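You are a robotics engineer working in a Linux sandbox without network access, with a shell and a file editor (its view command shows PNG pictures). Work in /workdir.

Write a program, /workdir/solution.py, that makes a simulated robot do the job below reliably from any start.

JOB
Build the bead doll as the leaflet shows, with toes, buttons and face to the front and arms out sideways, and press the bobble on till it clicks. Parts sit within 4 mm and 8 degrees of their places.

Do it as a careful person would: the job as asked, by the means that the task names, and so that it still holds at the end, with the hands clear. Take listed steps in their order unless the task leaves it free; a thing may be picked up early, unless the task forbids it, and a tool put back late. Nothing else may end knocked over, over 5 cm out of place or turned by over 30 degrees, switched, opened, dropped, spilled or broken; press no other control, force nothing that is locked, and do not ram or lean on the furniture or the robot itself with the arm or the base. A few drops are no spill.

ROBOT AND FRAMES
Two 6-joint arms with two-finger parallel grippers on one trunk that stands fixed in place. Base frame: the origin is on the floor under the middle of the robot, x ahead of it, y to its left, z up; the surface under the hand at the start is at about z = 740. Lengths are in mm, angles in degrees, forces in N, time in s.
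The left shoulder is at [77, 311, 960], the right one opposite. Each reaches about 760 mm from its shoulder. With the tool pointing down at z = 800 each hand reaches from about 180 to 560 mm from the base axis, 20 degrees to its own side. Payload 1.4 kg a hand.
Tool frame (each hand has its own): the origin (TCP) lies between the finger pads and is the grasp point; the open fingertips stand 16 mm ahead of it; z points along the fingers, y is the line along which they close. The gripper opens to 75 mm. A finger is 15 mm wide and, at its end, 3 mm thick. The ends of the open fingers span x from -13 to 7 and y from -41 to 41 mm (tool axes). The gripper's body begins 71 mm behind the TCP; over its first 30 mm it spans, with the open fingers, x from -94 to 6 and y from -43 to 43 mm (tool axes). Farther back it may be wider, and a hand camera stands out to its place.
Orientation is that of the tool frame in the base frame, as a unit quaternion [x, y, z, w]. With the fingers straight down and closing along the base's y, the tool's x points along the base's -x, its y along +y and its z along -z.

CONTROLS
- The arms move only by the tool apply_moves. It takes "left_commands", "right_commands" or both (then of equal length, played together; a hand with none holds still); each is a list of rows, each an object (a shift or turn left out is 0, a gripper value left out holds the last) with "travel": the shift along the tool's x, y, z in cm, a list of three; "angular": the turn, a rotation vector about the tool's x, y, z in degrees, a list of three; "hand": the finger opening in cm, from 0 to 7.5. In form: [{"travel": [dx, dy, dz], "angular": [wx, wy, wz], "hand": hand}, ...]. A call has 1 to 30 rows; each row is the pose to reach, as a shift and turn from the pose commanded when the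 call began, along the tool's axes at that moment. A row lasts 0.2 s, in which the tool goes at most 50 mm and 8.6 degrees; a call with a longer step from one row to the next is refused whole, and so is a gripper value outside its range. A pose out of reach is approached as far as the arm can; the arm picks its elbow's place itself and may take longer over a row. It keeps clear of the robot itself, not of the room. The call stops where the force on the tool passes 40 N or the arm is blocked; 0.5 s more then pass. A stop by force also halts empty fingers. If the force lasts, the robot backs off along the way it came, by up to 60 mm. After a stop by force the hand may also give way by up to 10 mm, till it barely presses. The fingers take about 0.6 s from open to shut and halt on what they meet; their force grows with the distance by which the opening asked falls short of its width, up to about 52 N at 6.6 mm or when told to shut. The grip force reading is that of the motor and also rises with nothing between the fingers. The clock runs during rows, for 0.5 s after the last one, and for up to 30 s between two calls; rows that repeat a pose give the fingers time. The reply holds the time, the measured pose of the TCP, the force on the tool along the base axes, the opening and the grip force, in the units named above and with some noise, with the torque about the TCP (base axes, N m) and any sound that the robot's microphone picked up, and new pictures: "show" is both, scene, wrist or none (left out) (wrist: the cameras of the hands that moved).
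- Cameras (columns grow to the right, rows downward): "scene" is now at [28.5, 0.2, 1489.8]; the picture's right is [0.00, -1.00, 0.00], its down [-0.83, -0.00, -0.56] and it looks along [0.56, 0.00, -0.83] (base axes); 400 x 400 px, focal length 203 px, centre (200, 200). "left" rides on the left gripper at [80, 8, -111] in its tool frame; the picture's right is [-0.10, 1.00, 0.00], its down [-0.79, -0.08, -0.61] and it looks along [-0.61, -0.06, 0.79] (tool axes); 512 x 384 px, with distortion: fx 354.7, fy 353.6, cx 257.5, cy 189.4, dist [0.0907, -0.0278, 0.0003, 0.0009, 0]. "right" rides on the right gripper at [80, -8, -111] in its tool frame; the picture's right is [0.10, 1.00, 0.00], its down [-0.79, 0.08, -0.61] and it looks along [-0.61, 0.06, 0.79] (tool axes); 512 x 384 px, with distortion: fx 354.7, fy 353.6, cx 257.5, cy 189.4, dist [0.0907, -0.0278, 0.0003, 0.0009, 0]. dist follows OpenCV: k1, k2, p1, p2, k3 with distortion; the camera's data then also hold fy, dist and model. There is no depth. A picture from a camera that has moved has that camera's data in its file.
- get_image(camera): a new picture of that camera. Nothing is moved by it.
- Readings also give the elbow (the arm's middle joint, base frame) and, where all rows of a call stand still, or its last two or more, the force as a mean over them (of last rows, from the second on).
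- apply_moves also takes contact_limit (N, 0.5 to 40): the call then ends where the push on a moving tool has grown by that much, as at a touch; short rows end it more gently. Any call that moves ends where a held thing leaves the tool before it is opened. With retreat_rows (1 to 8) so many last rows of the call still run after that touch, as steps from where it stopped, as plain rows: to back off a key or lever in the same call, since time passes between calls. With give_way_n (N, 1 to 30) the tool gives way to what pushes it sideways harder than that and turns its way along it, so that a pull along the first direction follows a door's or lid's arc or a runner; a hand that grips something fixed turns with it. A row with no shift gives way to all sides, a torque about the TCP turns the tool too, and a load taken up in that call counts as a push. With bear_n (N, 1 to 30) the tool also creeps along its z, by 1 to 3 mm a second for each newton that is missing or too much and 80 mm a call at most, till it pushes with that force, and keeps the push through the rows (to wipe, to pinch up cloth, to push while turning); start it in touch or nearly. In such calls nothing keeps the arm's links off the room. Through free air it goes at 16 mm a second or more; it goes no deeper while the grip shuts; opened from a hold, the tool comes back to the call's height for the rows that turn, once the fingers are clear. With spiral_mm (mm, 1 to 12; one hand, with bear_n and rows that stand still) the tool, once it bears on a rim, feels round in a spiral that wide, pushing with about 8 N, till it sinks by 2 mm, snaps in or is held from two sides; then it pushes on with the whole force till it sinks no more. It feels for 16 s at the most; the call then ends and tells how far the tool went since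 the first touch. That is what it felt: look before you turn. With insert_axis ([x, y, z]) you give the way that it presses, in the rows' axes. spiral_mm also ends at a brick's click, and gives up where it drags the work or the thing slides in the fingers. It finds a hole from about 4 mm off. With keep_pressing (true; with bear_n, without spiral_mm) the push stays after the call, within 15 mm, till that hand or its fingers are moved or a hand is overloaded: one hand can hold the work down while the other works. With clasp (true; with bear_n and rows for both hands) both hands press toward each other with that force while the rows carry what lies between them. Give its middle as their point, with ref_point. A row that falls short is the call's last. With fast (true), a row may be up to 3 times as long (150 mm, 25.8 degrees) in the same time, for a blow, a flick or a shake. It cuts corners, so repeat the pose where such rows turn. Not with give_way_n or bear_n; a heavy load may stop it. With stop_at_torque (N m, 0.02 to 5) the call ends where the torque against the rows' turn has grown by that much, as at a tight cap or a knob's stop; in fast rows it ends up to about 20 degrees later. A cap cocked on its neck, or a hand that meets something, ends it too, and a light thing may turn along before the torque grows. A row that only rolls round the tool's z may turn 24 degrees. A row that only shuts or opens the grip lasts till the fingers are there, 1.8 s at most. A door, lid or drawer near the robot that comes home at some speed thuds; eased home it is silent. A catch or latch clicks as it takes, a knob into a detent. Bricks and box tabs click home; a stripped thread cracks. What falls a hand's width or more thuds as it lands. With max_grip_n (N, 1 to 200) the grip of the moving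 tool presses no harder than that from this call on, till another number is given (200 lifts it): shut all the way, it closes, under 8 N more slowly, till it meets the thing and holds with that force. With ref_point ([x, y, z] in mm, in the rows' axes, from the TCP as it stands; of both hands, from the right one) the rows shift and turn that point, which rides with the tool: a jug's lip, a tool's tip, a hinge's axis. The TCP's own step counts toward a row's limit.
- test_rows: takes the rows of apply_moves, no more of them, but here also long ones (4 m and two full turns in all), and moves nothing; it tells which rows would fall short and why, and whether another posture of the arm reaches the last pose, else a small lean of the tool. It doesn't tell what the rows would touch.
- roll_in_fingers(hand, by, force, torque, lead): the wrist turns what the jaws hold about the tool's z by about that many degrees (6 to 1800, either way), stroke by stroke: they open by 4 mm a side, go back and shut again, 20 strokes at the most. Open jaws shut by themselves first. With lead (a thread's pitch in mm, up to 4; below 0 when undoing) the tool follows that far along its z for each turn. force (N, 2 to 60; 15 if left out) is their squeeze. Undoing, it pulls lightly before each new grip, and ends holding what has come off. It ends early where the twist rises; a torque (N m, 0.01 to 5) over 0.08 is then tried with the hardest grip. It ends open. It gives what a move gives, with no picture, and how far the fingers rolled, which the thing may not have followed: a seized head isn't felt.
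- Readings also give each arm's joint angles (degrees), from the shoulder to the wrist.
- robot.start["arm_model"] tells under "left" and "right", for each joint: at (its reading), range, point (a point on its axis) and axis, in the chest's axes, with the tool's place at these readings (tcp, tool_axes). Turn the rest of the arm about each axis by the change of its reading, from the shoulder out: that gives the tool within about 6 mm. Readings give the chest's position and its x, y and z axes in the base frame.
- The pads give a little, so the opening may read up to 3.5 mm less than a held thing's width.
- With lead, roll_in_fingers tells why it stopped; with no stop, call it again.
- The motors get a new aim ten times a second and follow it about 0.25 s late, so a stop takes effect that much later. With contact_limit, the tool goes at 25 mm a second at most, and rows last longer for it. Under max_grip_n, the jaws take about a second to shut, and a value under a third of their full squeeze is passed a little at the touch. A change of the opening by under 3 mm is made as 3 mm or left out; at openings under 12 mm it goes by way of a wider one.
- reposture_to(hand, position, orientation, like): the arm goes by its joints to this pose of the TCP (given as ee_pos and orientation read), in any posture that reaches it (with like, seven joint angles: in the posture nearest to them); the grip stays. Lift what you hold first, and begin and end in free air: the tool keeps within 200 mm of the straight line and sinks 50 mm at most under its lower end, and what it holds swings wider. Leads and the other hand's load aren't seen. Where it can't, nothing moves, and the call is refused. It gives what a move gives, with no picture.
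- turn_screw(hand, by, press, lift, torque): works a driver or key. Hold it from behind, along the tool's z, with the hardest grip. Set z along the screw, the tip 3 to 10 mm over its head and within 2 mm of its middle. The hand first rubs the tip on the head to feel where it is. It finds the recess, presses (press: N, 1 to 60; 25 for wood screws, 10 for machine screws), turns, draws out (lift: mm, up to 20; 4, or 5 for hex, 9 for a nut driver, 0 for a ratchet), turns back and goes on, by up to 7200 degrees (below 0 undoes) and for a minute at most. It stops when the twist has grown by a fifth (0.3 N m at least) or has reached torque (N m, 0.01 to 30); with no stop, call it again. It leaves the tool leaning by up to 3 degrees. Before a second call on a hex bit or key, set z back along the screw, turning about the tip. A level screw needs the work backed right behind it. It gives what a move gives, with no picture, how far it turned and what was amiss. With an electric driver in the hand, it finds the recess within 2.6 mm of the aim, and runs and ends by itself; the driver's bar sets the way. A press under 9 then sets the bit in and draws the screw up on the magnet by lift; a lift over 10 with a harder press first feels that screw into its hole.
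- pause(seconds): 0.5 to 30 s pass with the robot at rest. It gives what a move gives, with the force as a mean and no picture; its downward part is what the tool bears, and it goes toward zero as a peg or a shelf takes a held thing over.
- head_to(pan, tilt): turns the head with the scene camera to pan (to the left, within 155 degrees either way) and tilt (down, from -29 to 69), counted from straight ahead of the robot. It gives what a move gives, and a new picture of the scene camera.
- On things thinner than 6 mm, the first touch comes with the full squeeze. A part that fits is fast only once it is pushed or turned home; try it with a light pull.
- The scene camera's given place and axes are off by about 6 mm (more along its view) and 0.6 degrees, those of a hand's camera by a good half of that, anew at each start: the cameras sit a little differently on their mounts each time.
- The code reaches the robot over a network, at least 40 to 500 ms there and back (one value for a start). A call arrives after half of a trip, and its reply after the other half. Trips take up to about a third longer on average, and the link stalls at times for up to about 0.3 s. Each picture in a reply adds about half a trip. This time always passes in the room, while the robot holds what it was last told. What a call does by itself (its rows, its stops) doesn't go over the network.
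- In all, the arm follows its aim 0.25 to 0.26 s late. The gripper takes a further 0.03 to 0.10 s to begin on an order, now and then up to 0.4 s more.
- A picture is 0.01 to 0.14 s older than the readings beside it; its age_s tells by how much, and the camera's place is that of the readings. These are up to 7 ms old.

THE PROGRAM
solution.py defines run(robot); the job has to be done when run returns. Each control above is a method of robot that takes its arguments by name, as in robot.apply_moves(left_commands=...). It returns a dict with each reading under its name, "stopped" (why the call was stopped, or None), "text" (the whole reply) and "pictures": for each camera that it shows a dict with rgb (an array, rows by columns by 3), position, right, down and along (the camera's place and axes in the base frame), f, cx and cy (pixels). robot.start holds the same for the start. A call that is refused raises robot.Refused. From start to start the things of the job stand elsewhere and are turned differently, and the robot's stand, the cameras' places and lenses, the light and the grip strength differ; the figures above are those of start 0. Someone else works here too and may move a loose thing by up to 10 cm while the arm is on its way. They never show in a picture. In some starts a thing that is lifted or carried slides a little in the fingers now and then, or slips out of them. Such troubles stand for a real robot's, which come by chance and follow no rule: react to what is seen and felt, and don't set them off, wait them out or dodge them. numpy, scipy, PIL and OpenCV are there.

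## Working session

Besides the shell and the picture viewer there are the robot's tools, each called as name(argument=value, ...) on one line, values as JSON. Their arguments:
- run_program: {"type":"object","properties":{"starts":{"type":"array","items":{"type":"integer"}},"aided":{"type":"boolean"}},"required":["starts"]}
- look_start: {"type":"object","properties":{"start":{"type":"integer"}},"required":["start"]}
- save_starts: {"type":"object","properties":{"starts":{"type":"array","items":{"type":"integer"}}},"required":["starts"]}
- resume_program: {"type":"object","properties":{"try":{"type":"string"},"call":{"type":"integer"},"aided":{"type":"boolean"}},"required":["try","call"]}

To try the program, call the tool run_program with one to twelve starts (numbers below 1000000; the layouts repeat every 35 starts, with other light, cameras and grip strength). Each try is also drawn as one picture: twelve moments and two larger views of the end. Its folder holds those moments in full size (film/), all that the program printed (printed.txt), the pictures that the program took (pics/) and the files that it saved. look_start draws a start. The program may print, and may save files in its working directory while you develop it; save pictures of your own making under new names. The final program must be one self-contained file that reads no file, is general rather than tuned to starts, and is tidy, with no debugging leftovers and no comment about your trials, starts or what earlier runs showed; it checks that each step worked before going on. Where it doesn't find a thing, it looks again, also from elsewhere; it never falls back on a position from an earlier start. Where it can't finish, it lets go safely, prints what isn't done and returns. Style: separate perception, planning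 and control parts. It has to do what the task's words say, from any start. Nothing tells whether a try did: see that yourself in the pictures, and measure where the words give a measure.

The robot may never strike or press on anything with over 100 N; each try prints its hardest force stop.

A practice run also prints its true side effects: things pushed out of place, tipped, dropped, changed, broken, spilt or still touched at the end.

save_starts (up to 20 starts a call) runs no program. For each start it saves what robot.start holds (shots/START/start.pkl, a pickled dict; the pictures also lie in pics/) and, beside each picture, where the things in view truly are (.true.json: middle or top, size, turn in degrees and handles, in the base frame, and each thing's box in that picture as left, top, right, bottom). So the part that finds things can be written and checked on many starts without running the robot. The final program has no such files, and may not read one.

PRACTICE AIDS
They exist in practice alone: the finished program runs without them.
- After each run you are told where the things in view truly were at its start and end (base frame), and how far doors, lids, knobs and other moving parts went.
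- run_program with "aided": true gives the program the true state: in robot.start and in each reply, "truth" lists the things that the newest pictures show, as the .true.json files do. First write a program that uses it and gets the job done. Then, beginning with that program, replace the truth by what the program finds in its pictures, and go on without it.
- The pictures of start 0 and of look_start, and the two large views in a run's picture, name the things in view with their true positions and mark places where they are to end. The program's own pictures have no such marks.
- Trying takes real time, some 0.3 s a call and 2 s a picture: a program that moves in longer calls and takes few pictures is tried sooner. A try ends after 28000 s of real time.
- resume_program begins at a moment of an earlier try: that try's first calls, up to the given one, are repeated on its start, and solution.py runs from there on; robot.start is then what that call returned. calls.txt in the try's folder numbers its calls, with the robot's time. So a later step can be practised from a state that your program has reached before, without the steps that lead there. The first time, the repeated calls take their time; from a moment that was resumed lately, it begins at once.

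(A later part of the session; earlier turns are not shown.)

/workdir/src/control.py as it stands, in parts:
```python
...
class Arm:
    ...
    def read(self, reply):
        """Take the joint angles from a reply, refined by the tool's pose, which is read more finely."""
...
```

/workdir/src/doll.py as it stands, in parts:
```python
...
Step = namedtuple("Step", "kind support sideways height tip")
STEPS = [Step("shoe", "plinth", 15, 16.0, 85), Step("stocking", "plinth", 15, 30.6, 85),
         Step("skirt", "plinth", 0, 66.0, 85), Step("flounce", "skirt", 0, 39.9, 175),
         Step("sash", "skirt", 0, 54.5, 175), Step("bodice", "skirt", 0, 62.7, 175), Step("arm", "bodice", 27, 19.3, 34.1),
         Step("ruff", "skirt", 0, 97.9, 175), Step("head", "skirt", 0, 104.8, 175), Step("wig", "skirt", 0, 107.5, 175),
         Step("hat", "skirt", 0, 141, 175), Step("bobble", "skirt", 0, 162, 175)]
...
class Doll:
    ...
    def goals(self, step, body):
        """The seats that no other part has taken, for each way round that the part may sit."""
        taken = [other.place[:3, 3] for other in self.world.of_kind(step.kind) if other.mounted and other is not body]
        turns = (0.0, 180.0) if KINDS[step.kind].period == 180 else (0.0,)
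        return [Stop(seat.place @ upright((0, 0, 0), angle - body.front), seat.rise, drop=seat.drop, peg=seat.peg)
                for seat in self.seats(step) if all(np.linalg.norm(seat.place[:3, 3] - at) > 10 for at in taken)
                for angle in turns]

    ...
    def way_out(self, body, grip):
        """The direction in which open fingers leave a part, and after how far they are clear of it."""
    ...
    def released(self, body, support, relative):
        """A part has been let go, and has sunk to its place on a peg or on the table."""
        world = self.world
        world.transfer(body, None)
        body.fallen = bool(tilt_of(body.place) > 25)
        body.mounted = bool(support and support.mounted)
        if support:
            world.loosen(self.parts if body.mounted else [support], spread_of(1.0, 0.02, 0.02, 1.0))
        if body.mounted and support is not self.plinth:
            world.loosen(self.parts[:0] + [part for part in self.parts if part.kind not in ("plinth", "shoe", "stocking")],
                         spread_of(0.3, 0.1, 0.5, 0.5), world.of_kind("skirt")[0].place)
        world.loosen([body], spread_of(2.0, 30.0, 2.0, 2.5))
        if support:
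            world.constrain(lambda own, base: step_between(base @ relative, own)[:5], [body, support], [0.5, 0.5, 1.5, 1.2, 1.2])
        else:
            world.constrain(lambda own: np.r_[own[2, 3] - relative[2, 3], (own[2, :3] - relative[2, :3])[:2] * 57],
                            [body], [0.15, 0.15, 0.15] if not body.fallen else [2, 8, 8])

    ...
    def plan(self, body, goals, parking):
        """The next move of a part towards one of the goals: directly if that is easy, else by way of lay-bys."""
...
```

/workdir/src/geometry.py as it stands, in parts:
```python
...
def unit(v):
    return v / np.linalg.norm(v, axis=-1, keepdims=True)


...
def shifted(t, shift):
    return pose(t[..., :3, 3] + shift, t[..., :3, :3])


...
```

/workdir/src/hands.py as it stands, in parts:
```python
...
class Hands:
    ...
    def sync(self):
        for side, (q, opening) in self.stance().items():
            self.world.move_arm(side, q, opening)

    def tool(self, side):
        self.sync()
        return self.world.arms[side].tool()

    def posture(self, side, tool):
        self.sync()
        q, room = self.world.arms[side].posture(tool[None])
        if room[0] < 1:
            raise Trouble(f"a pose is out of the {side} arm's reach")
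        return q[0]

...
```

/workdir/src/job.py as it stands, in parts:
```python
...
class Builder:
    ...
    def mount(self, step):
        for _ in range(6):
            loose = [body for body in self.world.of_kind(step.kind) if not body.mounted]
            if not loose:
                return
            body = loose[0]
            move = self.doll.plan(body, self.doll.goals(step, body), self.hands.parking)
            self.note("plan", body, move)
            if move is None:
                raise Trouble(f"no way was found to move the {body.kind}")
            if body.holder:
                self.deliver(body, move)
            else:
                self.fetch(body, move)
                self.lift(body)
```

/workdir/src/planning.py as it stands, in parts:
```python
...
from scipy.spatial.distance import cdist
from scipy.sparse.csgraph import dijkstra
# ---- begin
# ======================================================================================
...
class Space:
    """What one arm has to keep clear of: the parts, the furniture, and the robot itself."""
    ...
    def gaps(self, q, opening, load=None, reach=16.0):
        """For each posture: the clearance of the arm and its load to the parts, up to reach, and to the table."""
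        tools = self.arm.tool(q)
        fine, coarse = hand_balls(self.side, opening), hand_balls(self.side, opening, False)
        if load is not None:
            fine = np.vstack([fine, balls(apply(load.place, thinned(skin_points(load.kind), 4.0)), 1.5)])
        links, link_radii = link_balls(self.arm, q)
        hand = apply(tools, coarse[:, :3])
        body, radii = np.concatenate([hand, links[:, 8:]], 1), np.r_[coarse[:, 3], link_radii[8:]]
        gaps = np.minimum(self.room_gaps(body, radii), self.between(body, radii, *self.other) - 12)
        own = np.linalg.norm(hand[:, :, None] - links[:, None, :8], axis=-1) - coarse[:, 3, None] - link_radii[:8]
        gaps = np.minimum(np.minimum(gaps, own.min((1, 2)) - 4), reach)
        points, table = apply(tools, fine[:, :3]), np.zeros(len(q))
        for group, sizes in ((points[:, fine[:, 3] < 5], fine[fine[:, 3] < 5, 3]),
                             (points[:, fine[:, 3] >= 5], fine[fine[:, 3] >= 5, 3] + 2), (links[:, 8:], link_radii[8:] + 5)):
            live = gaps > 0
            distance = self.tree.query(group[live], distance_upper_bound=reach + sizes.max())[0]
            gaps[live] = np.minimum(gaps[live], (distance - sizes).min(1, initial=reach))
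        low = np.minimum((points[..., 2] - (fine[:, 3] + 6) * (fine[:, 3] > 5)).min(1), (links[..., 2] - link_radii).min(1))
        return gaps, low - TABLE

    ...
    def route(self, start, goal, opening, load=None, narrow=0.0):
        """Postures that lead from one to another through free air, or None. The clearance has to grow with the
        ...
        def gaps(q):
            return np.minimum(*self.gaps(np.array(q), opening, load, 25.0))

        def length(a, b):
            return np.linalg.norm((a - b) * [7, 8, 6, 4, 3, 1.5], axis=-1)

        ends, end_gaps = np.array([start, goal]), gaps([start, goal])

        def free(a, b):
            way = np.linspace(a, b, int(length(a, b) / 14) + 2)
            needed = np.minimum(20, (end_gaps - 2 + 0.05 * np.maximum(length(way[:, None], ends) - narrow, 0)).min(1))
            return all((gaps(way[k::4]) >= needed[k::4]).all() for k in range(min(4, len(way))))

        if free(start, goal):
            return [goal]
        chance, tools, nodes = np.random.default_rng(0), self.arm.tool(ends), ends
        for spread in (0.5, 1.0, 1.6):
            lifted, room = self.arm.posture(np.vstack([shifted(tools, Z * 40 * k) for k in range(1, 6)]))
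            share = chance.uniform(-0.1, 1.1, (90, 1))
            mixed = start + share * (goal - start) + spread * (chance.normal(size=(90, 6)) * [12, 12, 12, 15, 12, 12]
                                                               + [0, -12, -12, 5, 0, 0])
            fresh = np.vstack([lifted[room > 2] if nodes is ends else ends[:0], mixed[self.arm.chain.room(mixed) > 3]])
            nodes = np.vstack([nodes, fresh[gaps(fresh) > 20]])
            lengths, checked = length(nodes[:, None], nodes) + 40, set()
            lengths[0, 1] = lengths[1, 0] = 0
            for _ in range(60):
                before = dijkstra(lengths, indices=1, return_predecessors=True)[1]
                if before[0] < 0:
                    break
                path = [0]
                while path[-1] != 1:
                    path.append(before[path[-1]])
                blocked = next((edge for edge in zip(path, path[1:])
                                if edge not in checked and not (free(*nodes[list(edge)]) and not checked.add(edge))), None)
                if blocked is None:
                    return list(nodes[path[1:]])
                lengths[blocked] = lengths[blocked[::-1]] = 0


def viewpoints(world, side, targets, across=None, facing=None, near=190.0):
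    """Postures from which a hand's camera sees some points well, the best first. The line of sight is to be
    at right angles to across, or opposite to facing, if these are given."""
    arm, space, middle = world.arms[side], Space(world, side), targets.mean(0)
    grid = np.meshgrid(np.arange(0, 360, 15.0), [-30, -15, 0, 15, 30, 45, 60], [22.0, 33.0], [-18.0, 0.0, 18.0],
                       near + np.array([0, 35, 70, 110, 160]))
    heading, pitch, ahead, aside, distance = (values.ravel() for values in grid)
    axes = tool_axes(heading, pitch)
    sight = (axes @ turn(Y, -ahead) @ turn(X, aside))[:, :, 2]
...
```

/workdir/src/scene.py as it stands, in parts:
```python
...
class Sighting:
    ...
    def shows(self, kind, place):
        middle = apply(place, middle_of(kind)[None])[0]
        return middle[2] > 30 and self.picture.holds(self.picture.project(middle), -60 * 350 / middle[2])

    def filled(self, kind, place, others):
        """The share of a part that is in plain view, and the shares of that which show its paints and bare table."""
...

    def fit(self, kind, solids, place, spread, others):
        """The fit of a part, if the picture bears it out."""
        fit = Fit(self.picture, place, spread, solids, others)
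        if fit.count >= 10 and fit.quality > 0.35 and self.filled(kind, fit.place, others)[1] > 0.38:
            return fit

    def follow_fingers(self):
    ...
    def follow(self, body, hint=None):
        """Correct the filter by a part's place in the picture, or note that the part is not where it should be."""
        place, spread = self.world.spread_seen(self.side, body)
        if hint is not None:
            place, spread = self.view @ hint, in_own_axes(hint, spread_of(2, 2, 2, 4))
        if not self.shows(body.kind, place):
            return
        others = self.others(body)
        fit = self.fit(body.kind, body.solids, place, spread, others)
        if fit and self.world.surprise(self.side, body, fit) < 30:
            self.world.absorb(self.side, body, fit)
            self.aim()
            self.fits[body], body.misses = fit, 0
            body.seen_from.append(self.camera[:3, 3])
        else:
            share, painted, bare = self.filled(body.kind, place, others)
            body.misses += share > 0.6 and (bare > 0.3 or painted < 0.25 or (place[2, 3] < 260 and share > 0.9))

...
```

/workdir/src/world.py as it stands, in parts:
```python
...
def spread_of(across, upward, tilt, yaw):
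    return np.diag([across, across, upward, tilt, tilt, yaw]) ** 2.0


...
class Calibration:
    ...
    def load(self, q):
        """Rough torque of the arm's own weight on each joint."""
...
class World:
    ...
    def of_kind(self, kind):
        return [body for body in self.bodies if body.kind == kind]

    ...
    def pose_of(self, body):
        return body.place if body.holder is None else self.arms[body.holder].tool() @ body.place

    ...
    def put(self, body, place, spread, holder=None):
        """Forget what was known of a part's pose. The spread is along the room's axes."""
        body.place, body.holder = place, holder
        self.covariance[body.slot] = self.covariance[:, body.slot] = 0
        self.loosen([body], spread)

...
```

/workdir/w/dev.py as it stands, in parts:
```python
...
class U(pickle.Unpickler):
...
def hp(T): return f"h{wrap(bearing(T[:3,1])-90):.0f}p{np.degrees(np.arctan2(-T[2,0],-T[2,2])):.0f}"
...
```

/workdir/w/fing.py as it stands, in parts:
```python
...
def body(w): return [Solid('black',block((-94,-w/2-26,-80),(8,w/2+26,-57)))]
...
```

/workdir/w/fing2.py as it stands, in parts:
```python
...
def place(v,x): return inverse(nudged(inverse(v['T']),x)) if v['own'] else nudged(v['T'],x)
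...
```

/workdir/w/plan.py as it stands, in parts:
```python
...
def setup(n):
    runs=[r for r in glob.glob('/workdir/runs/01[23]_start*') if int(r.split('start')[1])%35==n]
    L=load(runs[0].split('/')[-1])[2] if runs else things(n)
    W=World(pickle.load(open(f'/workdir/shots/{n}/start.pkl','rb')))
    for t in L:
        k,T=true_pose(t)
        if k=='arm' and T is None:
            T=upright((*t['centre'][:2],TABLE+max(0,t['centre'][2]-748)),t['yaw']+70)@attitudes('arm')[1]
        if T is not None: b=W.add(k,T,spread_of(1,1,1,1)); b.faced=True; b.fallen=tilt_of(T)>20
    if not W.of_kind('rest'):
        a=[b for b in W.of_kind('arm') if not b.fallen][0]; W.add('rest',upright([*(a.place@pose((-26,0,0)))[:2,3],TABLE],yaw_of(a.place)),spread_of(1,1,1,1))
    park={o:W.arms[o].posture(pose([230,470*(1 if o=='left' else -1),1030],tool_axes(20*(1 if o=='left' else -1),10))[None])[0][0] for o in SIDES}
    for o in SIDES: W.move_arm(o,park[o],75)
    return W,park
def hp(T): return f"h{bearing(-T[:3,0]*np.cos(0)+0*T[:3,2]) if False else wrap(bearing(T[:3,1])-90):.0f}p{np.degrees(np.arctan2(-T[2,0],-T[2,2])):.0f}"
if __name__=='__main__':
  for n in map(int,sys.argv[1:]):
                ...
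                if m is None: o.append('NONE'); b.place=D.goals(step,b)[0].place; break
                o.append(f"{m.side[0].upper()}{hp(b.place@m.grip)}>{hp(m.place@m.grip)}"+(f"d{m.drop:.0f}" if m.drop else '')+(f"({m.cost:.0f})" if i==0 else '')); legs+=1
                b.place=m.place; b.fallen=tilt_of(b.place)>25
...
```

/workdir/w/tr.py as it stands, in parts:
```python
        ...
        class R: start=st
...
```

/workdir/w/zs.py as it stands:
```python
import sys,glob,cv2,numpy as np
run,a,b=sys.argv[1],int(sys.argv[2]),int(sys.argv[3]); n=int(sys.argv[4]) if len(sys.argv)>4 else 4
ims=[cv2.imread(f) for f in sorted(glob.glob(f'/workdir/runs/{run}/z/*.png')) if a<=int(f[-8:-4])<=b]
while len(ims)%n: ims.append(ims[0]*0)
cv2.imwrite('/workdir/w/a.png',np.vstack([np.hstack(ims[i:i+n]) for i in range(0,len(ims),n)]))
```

```bash
cd /workdir; export OMP_NUM_THREADS=1 OPENBLAS_NUM_THREADS=1; cat > w/st.py <<'E'
import sys; sys.path.insert(0,'/workdir/w')
from dev import *
def state(f): return U(open('/workdir/runs/'+f,'rb')).load()
E
python - <<'E'
import sys; sys.path.insert(0,'/workdir/w')
from st import *
B=state('015_start2/state_338_skirt.pkl'); W=B.world; b=W.of_kind('skirt')[0]
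m=B.doll.plan(b,B.doll.goals(STEPS[2],b),B.hands.parking); out,clear=B.doll.way_out(b,m.grip); print(out,clear,hp(b.place@m.grip))
g=B.hands.posture('left',shifted(b.place@m.grip,out*47)); S=Space(W,'left'); A=B.arms['left']
print(S.gaps(np.array([A.q,g]),A.opening,None,25),A.q,g,A.opening)
way=np.linspace(A.q,g,20); print(S.gaps(way,A.opening,None,25))
E
```

```text
[-0.4  0.9  0. ] 25.0 h-64p30
(array([15.5, 25. ]), array([66.4, 66.4])) [ 25.5  16.  117.8  25.1  82.5 -23.5] [-16.9   2.7 132.9  37.9  61.8 -79.6] 36.2
(array([ 15.5,  11.3,  14.8,  12.2,  13. ,  14.2,  14.2,  14.8,   4.6,  -5.6, -10.5,  -7.1,  -3.2,   1.4,   6.4,   8.4,   9.7,  12.5,  18.4,  25. ]), array([66.4, 66.4, 66.4, 66.4, 66.4, 66.4, 66.4, 66.4, 66.4, 66.4, 66.4, 66.4, 66.4, 66.4, 66.4, 66.4, 66.4, 66.4, 66.4, 66.4]))
```

```bash
cd /workdir; export OMP_NUM_THREADS=1 OPENBLAS_NUM_THREADS=1; python - <<'E'
import sys; sys.path.insert(0,'/workdir/w')
from st import *
B=state('015_start2/state_338_skirt.pkl'); W=B.world; b=W.of_kind('skirt')[0]
m=B.doll.plan(b,B.doll.goals(STEPS[2],b),B.hands.parking); out,clear=B.doll.way_out(b,m.grip)
g=B.hands.posture('left',shifted(b.place@m.grip,out*47)); S=Space(W,'left'); A=B.arms['left']
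T=S.arm.tool(np.array([A.q,g])); print(T[:,:3,3],b.place[:3,3])
for k in (0,1):
    q,r=S.arm.posture(np.array([shifted(T[k],Z*h) for h in range(0,220,20)])); print(r,S.gaps(q,A.opening,None,25)[0])
    if k==0: q0=q
for i in (2,4,6,8):
    print(i,S.gaps(np.linspace(q0[i],q[i-2],12),A.opening,None,25)[0])
t=time.time(); print(S.route(A.q,g,A.opening),time.time()-t)
E
```

```text
[[383.1 146.2 844.3]
 [328.  335.7 849.4]] [350.7 288.6 740.3]
[57.2 58.4 53.9 49.4 44.9 40.5 36.  31.5 26.9 22.2 17.4] [15.5 25.  25.  25.  25.  25.  25.  25.  25.  25.  25. ]
[38.4 38.4 38.4 35.1 30.3 25.7 21.1 16.6 12.1  7.6  3. ] [25. 25. 25. 25. 25. 25. 25. 25. 25. 25. 25.]
2 [25.  25.  25.  25.  25.  11.9  5.5  8.8  7.6  8.5 14.  25. ]
4 [25.  25.  25.  25.  25.  25.  17.6  9.   8.3  9.6 19.6 25. ]
6 [25.  25.  25.  25.  25.  25.  25.  17.9 14.5 18.6 25.  25. ]
8 [25. 25. 25. 25. 25. 25. 25. 25. 25. 25. 25. 25.]
None 4.373497247695923
```

```bash
cd /workdir; export OMP_NUM_THREADS=1 OPENBLAS_NUM_THREADS=1; python - <<'E'
s=open('/workdir/src/planning.py').read()
a=s.index("        if free(start, goal):"); b=s.index("def viewpoints")
s=s[:a]+'''        if free(start, goal):
            return [goal]
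        chance, tools, known = np.random.default_rng(0), self.arm.tool(ends), {}
        backs = unit(np.cross(Z, tools[:, :3, 1]))
        nodes, room = self.arm.posture(np.vstack([shifted(tools, Z * up + backs * back) for up in (0, 45, 90, 135, 180)
                                                  for back in (0, 60) if up or back]))
        nodes = np.vstack([ends, nodes[room > 2][gaps(nodes[room > 2]) > 20]])
        for spread in (0.0, 0.6, 1.2):
            if spread:
                mixed = (start + chance.uniform(-0.1, 1.1, (80, 1)) * (goal - start)
                         + spread * (chance.normal(size=(80, 6)) * [12, 12, 12, 15, 12, 12] + [0, -14, -14, 5, 0, 0]))
                mixed = mixed[self.arm.chain.room(mixed) > 3]
                nodes = np.vstack([nodes, mixed[gaps(mixed) > 20]])
            lengths, budget = length(nodes[:, None], nodes), len(known) + 90
            totals = lengths[0, 2:, None] + 0.8 * lengths[2:, 2:] + lengths[1, 2:]
            for a, b in np.array(np.unravel_index(totals.ravel().argsort(), totals.shape)).T + 2:
                edges = [(0, a), (1, b), (a, b)][:2 + (a != b)]
                if all(known.get(edge, True) for edge in edges) and len(known) < budget:
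                    for edge in edges:
                        known[edge] = edge in known or free(*nodes[list(edge)])
                        if not known[edge]:
                            break
                    else:
                        return [nodes[a], nodes[b], goal][int(a == b):]


'''+s[b:]
s=s.replace("from scipy.sparse.csgraph import dijkstra\n","")
open('/workdir/src/planning.py','w').write(s)
E
cat > w/fake.py <<'E'
"""Dry run of the job logic: perfect arms, no pictures."""
import sys; sys.path.insert(0,'/workdir/w')
from plan import setup,hp
from job import *
import hands as H, control, time, traceback, pickle
class Rob:
    class Refused(Exception): pass
def send(s,postures,opening=None,**o):
    s.calls=getattr(s,'calls',0)+1
    if opening is not None:
        s.opening=opening
        if opening==0: s.opening=Fake.width-1
    return ''
def follow(s,way,stride=40.,opening=None,**o):
    s.q=s.aim=np.array(way[-1]); return send(s,way,opening)
control.Arm.send=send; control.Arm.follow=follow
class S:
    def __init__(s,W): s.fits={b:None for b in W.bodies}
def look(s,side,*a,**k): s.sync(); s.looks=getattr(s,'looks',0)+1; return S(s.world)
H.Hands.look=look
oldv=H.Hands.view
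def view(s,*a,**k):
    r=oldv(s,*a,**k)
    if r is None: Fake.log.append('noview')
    return r
H.Hands.view=view
class Fake(Builder):
    def note(s,word,body=None,*more):
        if word=='plan' and more[0]:
            m=more[0]; Fake.width=m.width
            if body.holder: Fake.log.append(f"{m.side[0].upper()}{hp(s.world.pose_of(body)@m.grip)}>{hp(m.place@m.grip)}"+(f"d{m.drop:.0f}" if m.drop else '')+('' if m.stop.peg and m.stop.peg[0].mounted else '*'))
        elif word=='trouble': Fake.log.append(str(more[0]))
        elif VERB: print(word,body and body.kind,more)
VERB=False
def make(n):
    W,park=setup(n); R=Rob(); R.start=pickle.load(open(f'/workdir/shots/{n}/start.pkl','rb')); B=Fake(R)
    B.world=B.hands.world=B.scene.world=W
    for o in SIDES: B.arms[o].q=B.arms[o].aim=B.hands.parking[o].copy()
    B.hands.sync(); B.doll=Doll(W); return B
if __name__=='__main__':
  for n in map(int,sys.argv[1:]):
    B=make(n); t0=time.time(); out=[]
    for step in STEPS:
        Fake.log=[]
        try: B.mount(step)
        except Trouble as e:
            Fake.log.append('FAIL '+str(e)+' @'+traceback.extract_tb(e.__traceback__)[2].name+str(traceback.extract_tb(e.__traceback__)[2].lineno) if len(traceback.extract_tb(e.__traceback__))>2 else 'FAIL '+str(e))
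            for b in B.world.of_kind(step.kind):
                if not b.mounted: B.world.put(b,B.doll.goals(step,b)[0].place,spread_of(1,1,1,1)); b.mounted=True; b.fallen=False
            for o in SIDES: B.arms[o].q=B.arms[o].aim=B.hands.parking[o].copy(); B.arms[o].opening=75
        if len(sys.argv)<3 or len(Fake.log)>KINDS[step.kind].count+(step.kind=='arm')*2 or any(l[0] not in 'LR' for l in Fake.log): out.append(step.kind+':'+','.join(Fake.log))
    print(n,f't{time.time()-t0:.0f} looks {B.hands.looks}',' '.join(out),flush=True)
E
python w/fake.py 2
```

```text
2 t46 looks 192 shoe:Lh16p-10>h-132p-11,Lh33p-10>h48p-10 stocking:Lh-6p31>h-52p30,Lh-62p22>h-42p21 skirt:Lh-64p31>h-12p30 flounce:Lh22p40>h-12p39d48 sash:Lh73p40>h-12p40d24 bodice:Lh-113p50>h-12p50 arm:Lh20p30>h-80p30*,Lh50p50>h-62p50,Lh-30p30>h50p30* ruff:Lh87p30>h-32p30 head:Rh115p50>h38p49 wig:Lh-1p-30>h-132p-30 hat:Lh-53p40>h-32p39 bobble:Lh-22p40>h-22p39
```

resume_program(try="015_start2", call=338, aided=true)

```text
start 2: the program ran to its end; ended at 1033 s after 240 calls; force stops 0; side effects: none; picture: runs/017_start2/film.png
truly, at the start (base frame, mm): doll plinth middle [393.0, 132.0, 783.0], turned -52.0 degrees; doll shoe middle [260.0, 210.0, 747.0], turned 96.0 degrees; striped doll stocking middle [404.0, 18.0, 758.0], turned -176.0 degrees; doll shoe middle [315.0, 8.0, 747.0], turned -67.0 degrees; striped doll stocking middle [285.0, -63.0, 758.0], turned 108.0 degrees; doll skirt middle [349.0, 289.0, 827.0], turned 76.0 degrees; doll flounce middle [516.0, 67.0, 747.0], turned -88.0 degrees; doll sash middle [411.0, 394.0, 744.0], turned 23.0 degrees; doll bodice middle [323.0, -121.0, 758.0], turned -153.0 degrees; doll arm middle [591.0, 154.0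, 780.0], turned -20.0 degrees; doll arm middle [528.0, 177.0, 780.0], turned 160.0 degrees; doll ruff middle [336.0, 382.0, 744.0], turned -133.0 degrees; doll head middle [238.0, 98.0, 756.0], turned 25.0 degrees; doll wig middle [185.0, 253.0, 757.0], turned 79.0 degrees; doll hat middle [451.0, -134.0, 748.0], turned -143.0 degrees; hat bobble middle [388.0, -47.0, 749.0], turned 148.0 degrees
truly, at the end (base frame, mm): doll plinth middle [394.0, 132.0, 783.0], turned -52.0 degrees; doll skirt middle [394.0, 132.0, 894.0], turned 129.0 degrees; doll flounce middle [393.0, 132.0, 854.0], turned -98.0 degrees; doll bodice middle [394.0, 132.0, 889.0], turned -49.0 degrees; doll arm middle [591.0, 154.0, 780.0], turned -20.0 degrees; doll arm middle [528.0, 177.0, 780.0], turned 160.0 degrees; doll ruff middle [336.0, 382.0, 744.0], turned -133.0 degrees; doll head middle [238.0, 98.0, 756.0], turned 25.0 degrees; doll wig middle [185.0, 253.0, 757.0], turned 79.0 degrees; doll hat middle [451.0, -134.0, 748.0], turned -143.0 degrees; arm rest middle [559.0, 166.0, 773.0], turned -20.0 degrees; bead doll leaflet middle [679.0, 319.0, 873.0], turned -54.0 degrees; pink kit box lid flap middle [314.0, 475.0, 741.0], turned to 0.0 degrees (shut 90.0, open 0.0)
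truly, parts that move: pink kit box lid flap turns from 90 (shut) to 0 (open) degrees: 0 at the start, 0 to 0 on the way, 0 at the end; pink kit box right lid wing turns from 90 (shut) to 0 (open) degrees: 0 at the start, 0 to 0 on the way, 0 at the end; pink kit box lid turns from 90 (shut) to 0 (open) degrees: 0 at the start, 0 to 0 on the way, 0 at the end; pink kit box left lid wing turns from 90 (shut) to 0 (open) degrees: 0 at the start, 0 to 0 on the way, 0 at the end; pink kit box back wall turns from 90 (shut) to 0 (open) degrees: -0 at the start, -0 to -0 on the way, -0 at the end
```

```bash
cd /workdir/runs/017_start2; grep -v 'look\|^ ' log.txt | cut -c1-190 | sed 's/ | w[0-9].*//; s/  */ /g'; cd /workdir; python w/zs.py 017_start2 339 470 5
```

```text
[338] ===== shoe cpu 0 wall 0 pics 0 mem 85
[338] ===== stocking cpu 0 wall 0 pics 0 mem 85
[338] ===== skirt cpu 0 wall 0 pics 0 mem 85
[338] plan skirt est [350.7 288.6 740.3] y-104.3 t0.0 | true [349. 289. 740.] y76 t0 | left h-64p30>h-11p30 cost 1.2 drop 0.0 to [394.8 131.3 806.1]
[353] before closing skirt est [350.6 288.6 740.2] y-103.9 t0.0 | true [349. 289. 740.] y76 t0
[355] closed skirt est [350.6 289. 740.4] y-103.7 t0.3 | true [349. 289. 740.] y76 t0
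[359] lifted skirt est [347.4 289.5 775. ] y-103.8 t0.9 | true [346. 289. 774.] y76 t1
[359] plan skirt est [347.4 289.5 775. ] y-103.8 t0.9 | true [346. 289. 774.] y76 t1
[361] hover skirt est [390.1 134.4 845.9] y-51.6 t1.1 | true [391. 134. 844.] y128 t0 | plinth est [394.7 131.5] y-51.3 true [394.0, 132.0] y-52 t0
[366] watched skirt est [395.6 131. 830.2] y-51.4 t0.7 | true [394. 132. 830.] y129 t1
[369] aligned skirt est [395.1 131.6 828.2] y-51.5 t0.3 | true [394. 132. 828.] y129 t0 | plinth est [394.7 131.5] y-51.3 true [394.0, 132.0] y-52 t0
[372] entered skirt est [394.5 131.7 819. ] y-51.2 t1.0 | true [394. 132. 828.] y129 t0
[377] lowered skirt est [393.9 131.9 808.6] y-51.2 t0.7 | true [394. 132. 808.] y129 t1 | plinth est [394.7 131.5] y-51.3 true [394.0, 132.0] y-52 t0
[384] released skirt est [394.4 131.7 807. ] y-49.9 t0.1 | true [393. 132. 807.] y129 t0 | plinth est [394.8 131.5] y-50.9 true [394.0, 132.0] y-52 t0
[384] ===== flounce cpu 10 wall 82 pics 12 mem 143
[384] plan flounce est [517.3 66.6 739.9] y-0.0 t0.1 | true [516. 67. 740.] y-88 t0 | left h-130p-30>h89p-30 cost 3.0 drop 0.0 to [394.4 131.8 846.9]
[405] before closing flounce est [517.1 66.5 739.9] y0.0 t0.0 | true [516. 67. 740.] y-88 t0
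[407] closed flounce est [517. 66.7 740. ] y0.1 t1.3 | true [516. 67. 740.] y-88 t0
[417] lifted flounce est [516.4 67.2 774.8] y0.0 t2.6 | true [516. 68. 774.] y-88 t0
[417] plan flounce est [516.4 67.2 774.8] y0.0 t2.6 | true [516. 68. 774.] y-88 t0
[419] hover flounce est [ 392.4 134.6 1009.1] y-10.1 t0.5 | true [ 392. 135. 1008.] y-98 t3 | plinth est [394.9 131.2] y-50.2 true [394.0, 132.0] y-52 t0
[423] watched flounce est [393.6 132.7 987.9] y-10.3 t0.7 | true [393. 133. 987.] y-98 t3
[426] aligned flounce est [393.5 132. 985.5] y-10.7 t0.2 | true [393. 132. 985.] y-98 t2 | plinth est [394.9 131.2] y-50.2 true [394.0, 132.0] y-52 t0
[430] entered flounce est [394. 131.6 973.8] y-10.4 t0.1 | true [393. 132. 985.] y-98 t2
[445] lowered flounce est [394. 131. 849.4] y-9.8 t0.6 | true [393. 131. 849.] y-98 t2 | plinth est [394.9 131.2] y-50.3 true [394.0, 132.0] y-52 t0
[452] released flounce est [394.4 131.1 847.6] y-9.9 t0.7 | true [393. 131. 847.] y-98 t0 | plinth est [395. 131.3] y-50.4 true [394.0, 132.0] y-52 t0
[452] ===== sash cpu 17 wall 221 pics 24 mem 143
[452] plan sash est [412.2 393.6 739.9] y0.0 t0.0 | true [411. 394. 740.] y23 t0 | left h70p40>h-50p40 cost 2.4 drop 24.0 to [394.3 131.3 861.9]
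[461] before closing sash est [412.1 393.6 739.9] y-0.0 t0.0 | true [411. 394. 740.] y23 t0
[463] closed sash est [412.2 393.7 739.8] y-0.8 t0.1 | true [411. 394. 740.] y23 t0
[467] lifted sash est [410. 394.1 773.9] y-2.5 t0.9 | true [409. 394. 774.] y23 t0
[467] plan sash est [410. 394.1 773.9] y-2.5 t0.9 | true [409. 394. 774.] y23 t0
[469] hover sash est [ 394.1 134.3 1008.9] y-119.4 t2.2 | true [ 392. 136. 1008.] y-94 t1 | plinth est [395. 131.3] y-50.4 true [394.0, 132.0] y-52 t0
[474] watched sash est [392.7 131. 990.8] y-120.3 t0.3 | true [391. 131. 990.] y-96 t1
[479] aligned sash est [394.6 130.5 985.7] y-120.7 t1.1 | true [392. 131. 986.] y-96 t1 | plinth est [395. 131.2] y-50.4 true [394.0, 132.0] y-52 t0
[484] entered sash est [394.2 130.8 973.9] y-120.3 t1.2 | true [392. 131. 986.] y-96 t1
[496] lowered sash est [394.6 131.2 888.2] y-120.8 t0.2 | true [393. 131. 888.] y-96 t1 | plinth est [394.9 131. ] y-50.4 true [394.0, 132.0] y-52 t0
[502] released sash est [394.3 131.4 862.2] y-121.4 t0.6 | true [393. 132. 862.] y-97 t0 | plinth est [394.9 130.8] y-50.5 true [394.0, 132.0] y-52 t0
[502] ===== bodice cpu 25 wall 322 pics 36 mem 143
[502] plan bodice est [ 324.4 -121.4 739.9] y-153.0 t0.1 | true [ 323. -121. 740.] y-153 t0 | left h-113p50>h-10p50 cost 1.4 drop 0.0 to [394.1 131.1 870.1]
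[519] before closing bodice est [ 324.4 -121.4 739.9] y-153.1 t0.1 | true [ 323. -121. 740.] y-153 t0
[521] closed bodice est [ 324.6 -121.6 740.2] y-148.0 t0.4 | true [ 323. -121. 740.] y-148 t1
[530] lifted bodice est [ 326.3 -120.6 774.7] y-147.1 t1.2 | true [ 326. -119. 774.] y-147 t2
[530] plan bodice est [ 326.3 -120.6 774.7] y-147.1 t1.2 | true [ 326. -119. 774.] y-147 t2
[532] hover bodice est [ 393. 130.2 1007.8] y-50.7 t0.5 | true [ 391. 130. 1007.] y-51 t1 | plinth est [394.9 130.8] y-50.5 true [394.0, 132.0] y-52 t0
[537] watched bodice est [392. 132.4 988.2] y-50.6 t0.2 | true [391. 132. 988.] y-50 t1
[546] aligned bodice est [394.3 131.2 984. ] y-50.4 t0.5 | true [393. 131. 984.] y-50 t0 | plinth est [394.8 130.8] y-50.5 true [394.0, 132.0] y-52 t0
[549] entered bodice est [393.9 130.6 972.9] y-50.9 t0.5 | true [393. 131. 984.] y-50 t0
[568] lowered bodice est [394.3 132. 872. ] y-50.4 t0.4 | true [394. 131. 874.] y-50 t1 | plinth est [394.8 131. ] y-50.4 true [394.0, 132.0] y-52 t0
[578] released bodice est [395.2 131.4 871. ] y-49.7 t0.3 | true [394. 132. 871.] y-49 t0 | plinth est [395.5 131.1] y-50.4 true [394.0, 132.0] y-52 t0
[578] ===== arm cpu 30 wall 452 pics 48 mem 143
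[578] END cpu 30 wall 452 pics 48
```

```bash
cd /workdir; ls runs/017_start2/z | tr '\n' ' '; python - <<'E'
import cv2,numpy as np,glob
fs=sorted(glob.glob('/workdir/runs/017_start2/z/*.png')); pick=[fs[i] for i in (0,6,7,11,17,18,22,23,41,42,46,47)]
ims=[cv2.imread(f) for f in pick]; cv2.imwrite('/workdir/w/a.png',np.vstack([np.hstack(ims[i:i+4]) for i in range(0,12,4)]))
E
```

```text
0341.png 0346.png 0352.png 0355.png 0359.png 0361.png 0366.png 0368.png 0369.png 0373.png 0377.png 0384.png 0387.png 0394.png 0404.png 0407.png 0417.png 0419.png 0423.png 0425.png 0426.png 0431.png 0445.png 0452.png 0456.png 0459.png 0461.png 0463.png 0467.png 0469.png 0474.png 0477.png 0478.png 0485.png 0495.png 0502.png 0505.png 0512.png 0519.png 0521.png 0530.png 0532.png 0537.png 0545.png 0546.png 0550.png 0567.png 0578.png 
```

View /workdir/w/a.png

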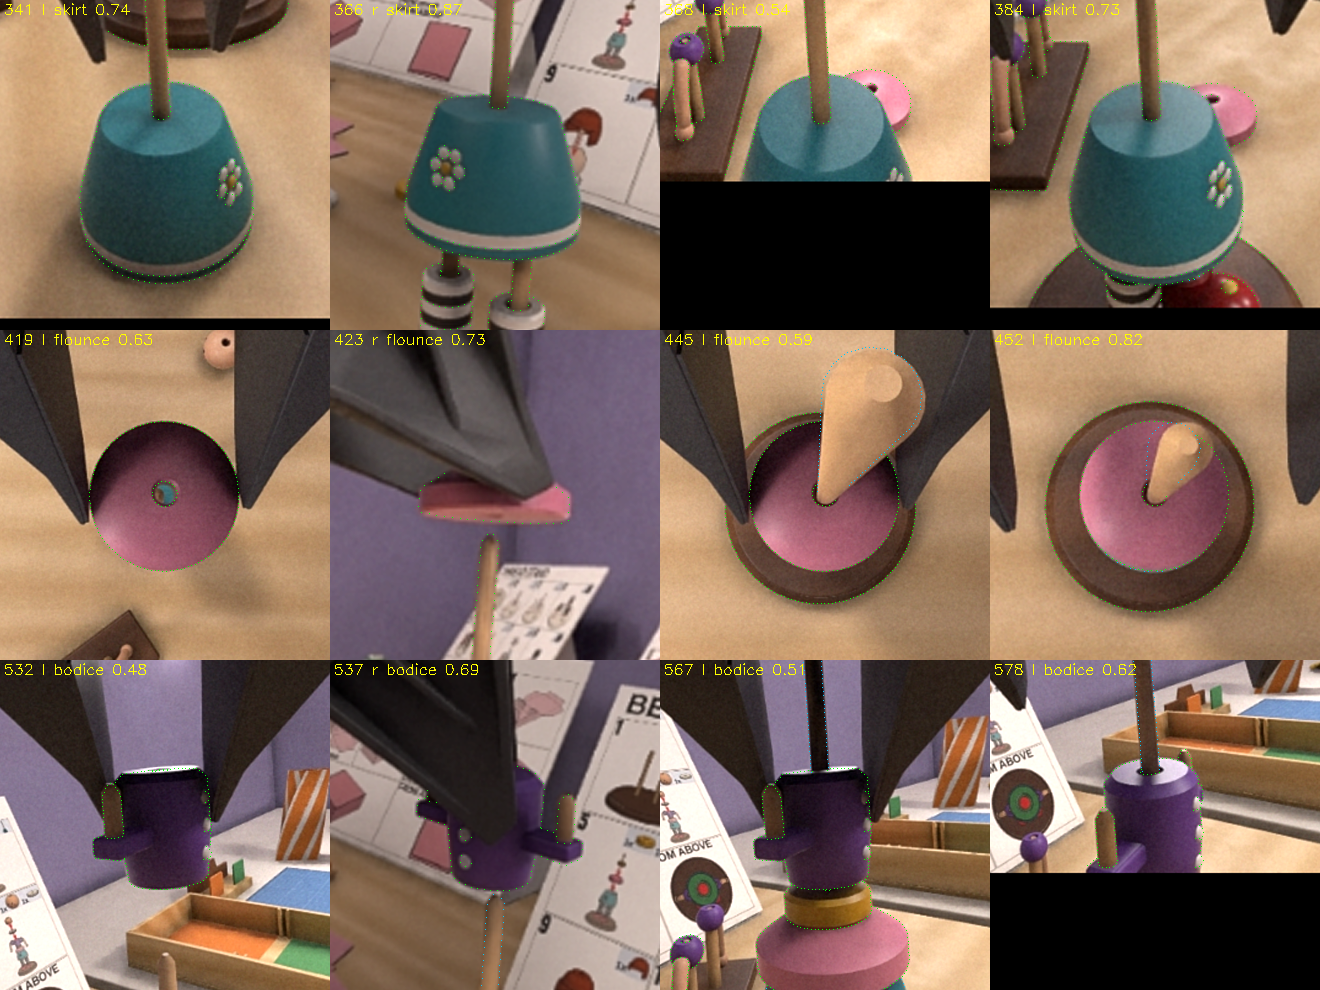

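```bash
cd /workdir; python - <<'E'
s=open('/workdir/src/scene.py').read()
s=s.replace('''        if not self.shows(body.kind, place):
            return
        others = self.others(body)
        fit = self.fit(body.kind, body.solids, place, spread, others)
''','''        if not self.shows(body.kind, place) and not body.mounted:
            return
        others = self.others(body)
        fit = self.fit(body.kind, body.solids, place, spread, others, body.mounted)
''').replace('''    def fit(self, kind, solids, place, spread, others):
        """The fit of a part, if the picture bears it out."""
        fit = Fit(self.picture, place, spread, solids, others)
        if fit.count >= 10 and fit.quality > 0.35 and self.filled(kind, fit.place, others)[1] > 0.38:
            return fit
''','''    def fit(self, kind, solids, place, spread, others, sure=False):
        """The fit of a part, if the picture bears it out. If it is sure to be there, a peg of it is enough."""
        fit = Fit(self.picture, place, spread, solids, others)
        if fit.count >= 10 and fit.quality > 0.35:
            share, painted, _ = self.filled(kind, fit.place, others)
            if painted > 0.38 or (sure and share < 0.1 and fit.count >= 20 and fit.quality > 0.5):
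                return fit
''')
open('/workdir/src/scene.py','w').write(s)
s=open('/workdir/src/doll.py').read()
a=s.index("STEPS = ["); b=s.index("HOVER =")
s=s[:a]+'''STEPS = [Step("shoe", "plinth", 15, 16.0, 85), Step("stocking", "plinth", 15, 31.0, 85),
         Step("skirt", "plinth", 0, 66.7, 85), Step("flounce", "skirt", 0, 40.2, 175),
         Step("sash", "skirt", 0, 55.2, 175), Step("bodice", "skirt", 0, 64.2, 175),
         Step("arm", "bodice", 27, 19.8, 34.1), Step("ruff", "skirt", 0, 100.0, 175),
         Step("head", "skirt", 0, 107.5, 175), Step("wig", "skirt", 0, 110.0, 175),
         Step("hat", "skirt", 0, 143.5, 175), Step("bobble", "skirt", 0, 162.0, 175)]
'''+s[b:]
s=s.replace("spread_of(1.0, 0.02, 0.02, 1.0))","spread_of(0.8, 0.02, 0.02, 0.3))")
open('/workdir/src/doll.py','w').write(s)
s=open('/workdir/src/planning.py').read()
s=s.replace("fine[fine[:, 3] >= 5, 3] + 2)","fine[fine[:, 3] >= 5, 3] + 4)")
open('/workdir/src/planning.py','w').write(s)
s=open('/workdir/src/job.py').read()
s=s.replace("for _ in range(6):","for _ in range(20):")
open('/workdir/src/job.py','w').write(s)
E
cat > w/lg.sh <<'E'
#!/bin/bash
# usage: lg.sh run pattern
grep -v ' look \|^ ' /workdir/runs/$1/log.txt | grep -E "${2:-.}" | sed 's/ | w[0-9][^|]*//; s/ | plinth[^|]*//; s/  */ /g; s/\[ /[/g; s/\. / /g; s/\.\]/]/g; s/ ]/]/g' | cut -c1-${3:-170}
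E
chmod +x w/lg.sh; cat > solution.py <<'E'
import sys; sys.path.insert(0,'/workdir/w')
import dev
def run(robot): dev.run(robot,dict(stop='bobble',state='/workdir/runs/017_start2/state_578_arm.pkl'))
E
```

```text
(no output)
```

resume_program(try="017_start2", call=578, aided=true)

```text
start 2: the program ran to its end; ended at 1186 s after 88 calls; force stops 0; side effects: bd arm0 is still touched; picture: runs/018_start2/film.png
truly, at the start (base frame, mm): doll plinth middle [393.0, 132.0, 783.0], turned -52.0 degrees; doll shoe middle [260.0, 210.0, 747.0], turned 96.0 degrees; striped doll stocking middle [404.0, 18.0, 758.0], turned -176.0 degrees; doll shoe middle [315.0, 8.0, 747.0], turned -67.0 degrees; striped doll stocking middle [285.0, -63.0, 758.0], turned 108.0 degrees; doll skirt middle [349.0, 289.0, 827.0], turned 76.0 degrees; doll flounce middle [516.0, 67.0, 747.0], turned -88.0 degrees; doll sash middle [411.0, 394.0, 744.0], turned 23.0 degrees; doll bodice middle [323.0, -121.0, 758.0], turned -153.0 degrees; doll arm middle [591.0, 154.0, 780.0], turned -20.0 degrees; doll arm middle [528.0, 177.0, 780.0], turned 160.0 degrees; doll ruff middle [336.0, 382.0, 744.0], turned -133.0 degrees; doll head middle [238.0, 98.0, 756.0], turned 25.0 degrees; doll wig middle [185.0, 253.0, 757.0], turned 79.0 degrees; doll hat middle [451.0, -134.0, 748.0], turned -143.0 degrees; hat bobble middle [388.0, -47.0, 749.0], turned 148.0 degrees
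truly, at the end (base frame, mm): doll plinth middle [394.0, 132.0, 783.0], turned -52.0 degrees; doll skirt middle [394.0, 132.0, 894.0], turned 129.0 degrees; doll flounce middle [393.0, 132.0, 854.0], turned -98.0 degrees; doll bodice middle [394.0, 132.0, 889.0], turned -49.0 degrees; doll arm middle [589.0, 153.0, 787.0], turned -24.0 degrees; doll arm middle [372.0, 158.0, 879.0], turned 130.0 degrees; doll ruff middle [336.0, 382.0, 744.0], turned -133.0 degrees; doll head middle [238.0, 98.0, 756.0], turned 25.0 degrees; doll wig middle [185.0, 253.0, 757.0], turned 79.0 degrees; doll hat middle [451.0, -134.0, 748.0], turned -143.0 degrees; arm rest middle [557.0, 166.0, 773.0], turned -20.0 degrees; bead doll leaflet middle [679.0, 319.0, 873.0], turned -54.0 degrees; fabric box middle [780.0, -141.0, 765.0], turned -54.0 degrees
truly, parts that move: pink kit box lid flap turns from 90 (shut) to 0 (open) degrees: 0 at the start, 0 to 0 on the way, 0 at the end; pink kit box lid turns from 90 (shut) to 0 (open) degrees: 0 at the start, 0 to 0 on the way, 0 at the end
[:3, 3], across=1.0 if stop.peg else 3.0)
    ~~~~~~~~~~~^^^^^^^^^^^^^^^^^^^^^^^^^^^^^^^^^^^^^^^^^^^^^^^^^^^^^^^^^^^^^^^^^^^^^^^^^^^^^^^^^^^^^^^^^^^^^^^^^^^^
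  File "/workdir/src/hands.py", line 108, in glide
    raise Trouble(f"the {side} hand is held up")
control.Trouble: the left hand is held up
```

```bash
cd /workdir; w/lg.sh 018_start2 'plan|closed|aligned|held|lowered|released|Trouble|END'
```

```text
[578] plan arm est [535.6 173.9 791.7] y159.3 t1.0 | true [536 174.1 791.4] y160 t1 | left h-21p41>h-50p40 cost 1.7 drop 0.0 to [377.9 152 890.9]
[594] closed arm est [535.5 174.3 791.6] y160.3 t0.9 | true [535 174.1 791.4] y160 t1
[603] plan arm est [535.6 174.1 826.6] y160.1 t0.5 | true [536 174.1 826.4] y160 t1| left h-21p41>h-50p41 cost 0.8 drop 0.0 to [377.9 152.1 890.8]
[629] aligned arm est [377.7 151.5 907.3] y130.2 t1.4 | true [376.3 151.4 909.4] y129 t1
[637] lowered arm est [377.6 152.2 892.5] y130.7 t0.6 | true [377.5 151.5 894.4] y130 t1
[643] released arm est [377.4 152.2 890.7] y129.3 t0.8 | true [377.5 151.5 891.4] y130 t4
[643] plan arm est [584.2 156.3 791.7] y-20.7 t0.7 | true [582 156.9 791.4] y-20 t2 | left h-1p30>h-80p30 cost 11.6 drop 0.0 to [535.6 174.1 791.4]
[662] closed arm est [584.2 155.7 791.7] y-22.8 t0.6 | true [582.2 156.5 792.4] y-24 t1
control.Trouble: the left hand is held up
[666] END cpu 11 wall 154 pics 16
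```

```bash
cd /workdir; tail -22 runs/018_start2/moves.txt | cut -c1-110; tail -5 runs/018_start2/twitch.txt | cut -d' ' -f1,9-20; python w/zs.py 018_start2 600 670 4
```

```text
645 apply_moves left 3 {} [578.1, 153.4, 854.6] [-0.5, -0.1, -0.9] 37.0 0.1 None {}
646 apply_moves left 1 {'show': 'wrist'} [578.1, 153.4, 854.6] [-0.2, 0.1, -0.2] 37.0 0.1 None {}
647 apply_moves left 6 {} [581.4, 152.4, 849.8] [-0.4, 0.2, 0.4] 37.0 0.2 None {}
648 apply_moves left 5 {} [579.7, 152.7, 848.9] [-0.7, -0.1, -0.1] 37.0 0.0 None {}
649 apply_moves left 4 {} [579.3, 152.8, 847.4] [-0.3, -0.2, 0.4] 37.0 0.0 None {}
650 apply_moves left 4 {} [578.8, 153.1, 845.8] [-1.7, 0.2, 0.0] 37.0 0.0 None {}
651 apply_moves left 7 {} [582.4, 151.3, 837.2] [1.1, -0.6, 0.2] 37.0 0.0 None {}
652 apply_moves left 4 {} [578.3, 152.5, 835.7] [-0.9, 0.7, 0.5] 37.0 0.1 None {}
653 apply_moves left 1 {'show': 'wrist'} [578.4, 152.6, 835.7] [-0.3, 0.5, -0.3] 37.0 0.1 None {}
654 apply_moves left 6 {} [581.4, 151.9, 827.9] [-0.7, 1.0, -0.9] 37.0 0.0 None {}
655 apply_moves left 4 {} [576.7, 153.2, 823.3] [-2.5, 0.9, -0.5] 37.0 0.2 None {}
656 apply_moves left 3 {} [579.0, 152.5, 824.3] [-1.6, 1.3, -0.8] 37.0 0.1 None {}
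657 apply_moves left 6 {} [578.5, 152.6, 813.7] [-0.8, -0.3, 0.2] 37.0 0.0 None {}
658 apply_moves left 3 {} [578.5, 152.4, 813.7] [-1.4, 0.8, -0.1] 37.0 0.0 None {}
659 apply_moves left 3 {} [578.6, 152.2, 813.7] [0.3, 0.1, -1.2] 37.0 0.0 None {}
660 apply_moves left 1 {'show': 'wrist'} [578.7, 152.3, 813.7] [0.2, 0.6, 0.7] 37.0 0.0 None {}
661 apply_moves left 3 {'max_grip_n': 30.0} [578.7, 152.1, 813.8] [-1.3, 1.2, 0.4] 17.8 30.8 None {}
662 apply_moves left 1 {'show': 'wrist'} [578.7, 152.1, 813.8] [-1.4, 0.7, 0.4] 17.8 30.5 None {}
663 apply_moves left 6 {} [578.0, 152.5, 819.6] [1.9, -0.7, -0.7] 17.8 30.9 None {}
664 apply_moves left 4 {} [577.5, 152.0, 820.0] [2.0, -0.6, 0.5] 17.8 30.6 None {}
665 apply_moves left 4 {} [578.0, 153.0, 820.2] [0.7, -0.1, -0.7] 17.8 30.4 None {}
666 apply_moves left 4 {} [578.1, 153.6, 820.3] [1.3, -0.3, -0.9] 17.8 30.8 None {}
659 0.0 0.0 0.0 0.0 -0.331 0.0 -0.132 -0.004 -0.013 -0.009 -0.495 -0.018
663 0.0 -1.406 0.0 0.93 0.0 0.0 -0.015 -0.729 -0.048 0.715 0.006 -0.005
664 0.0 -0.681 0.0 0.274 0.0 0.0 0.07 -0.109 0.104 0.007 0.011 0.007
665 0.0 -0.506 0.0 0.0 0.0 -0.385 -0.106 -0.001 -0.032 -0.024 -0.092 -0.51
666 0.0 -0.605 0.0 0.222 0.0 0.567 -0.099 -0.011 -0.022 0.079 -0.005 0.417
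```

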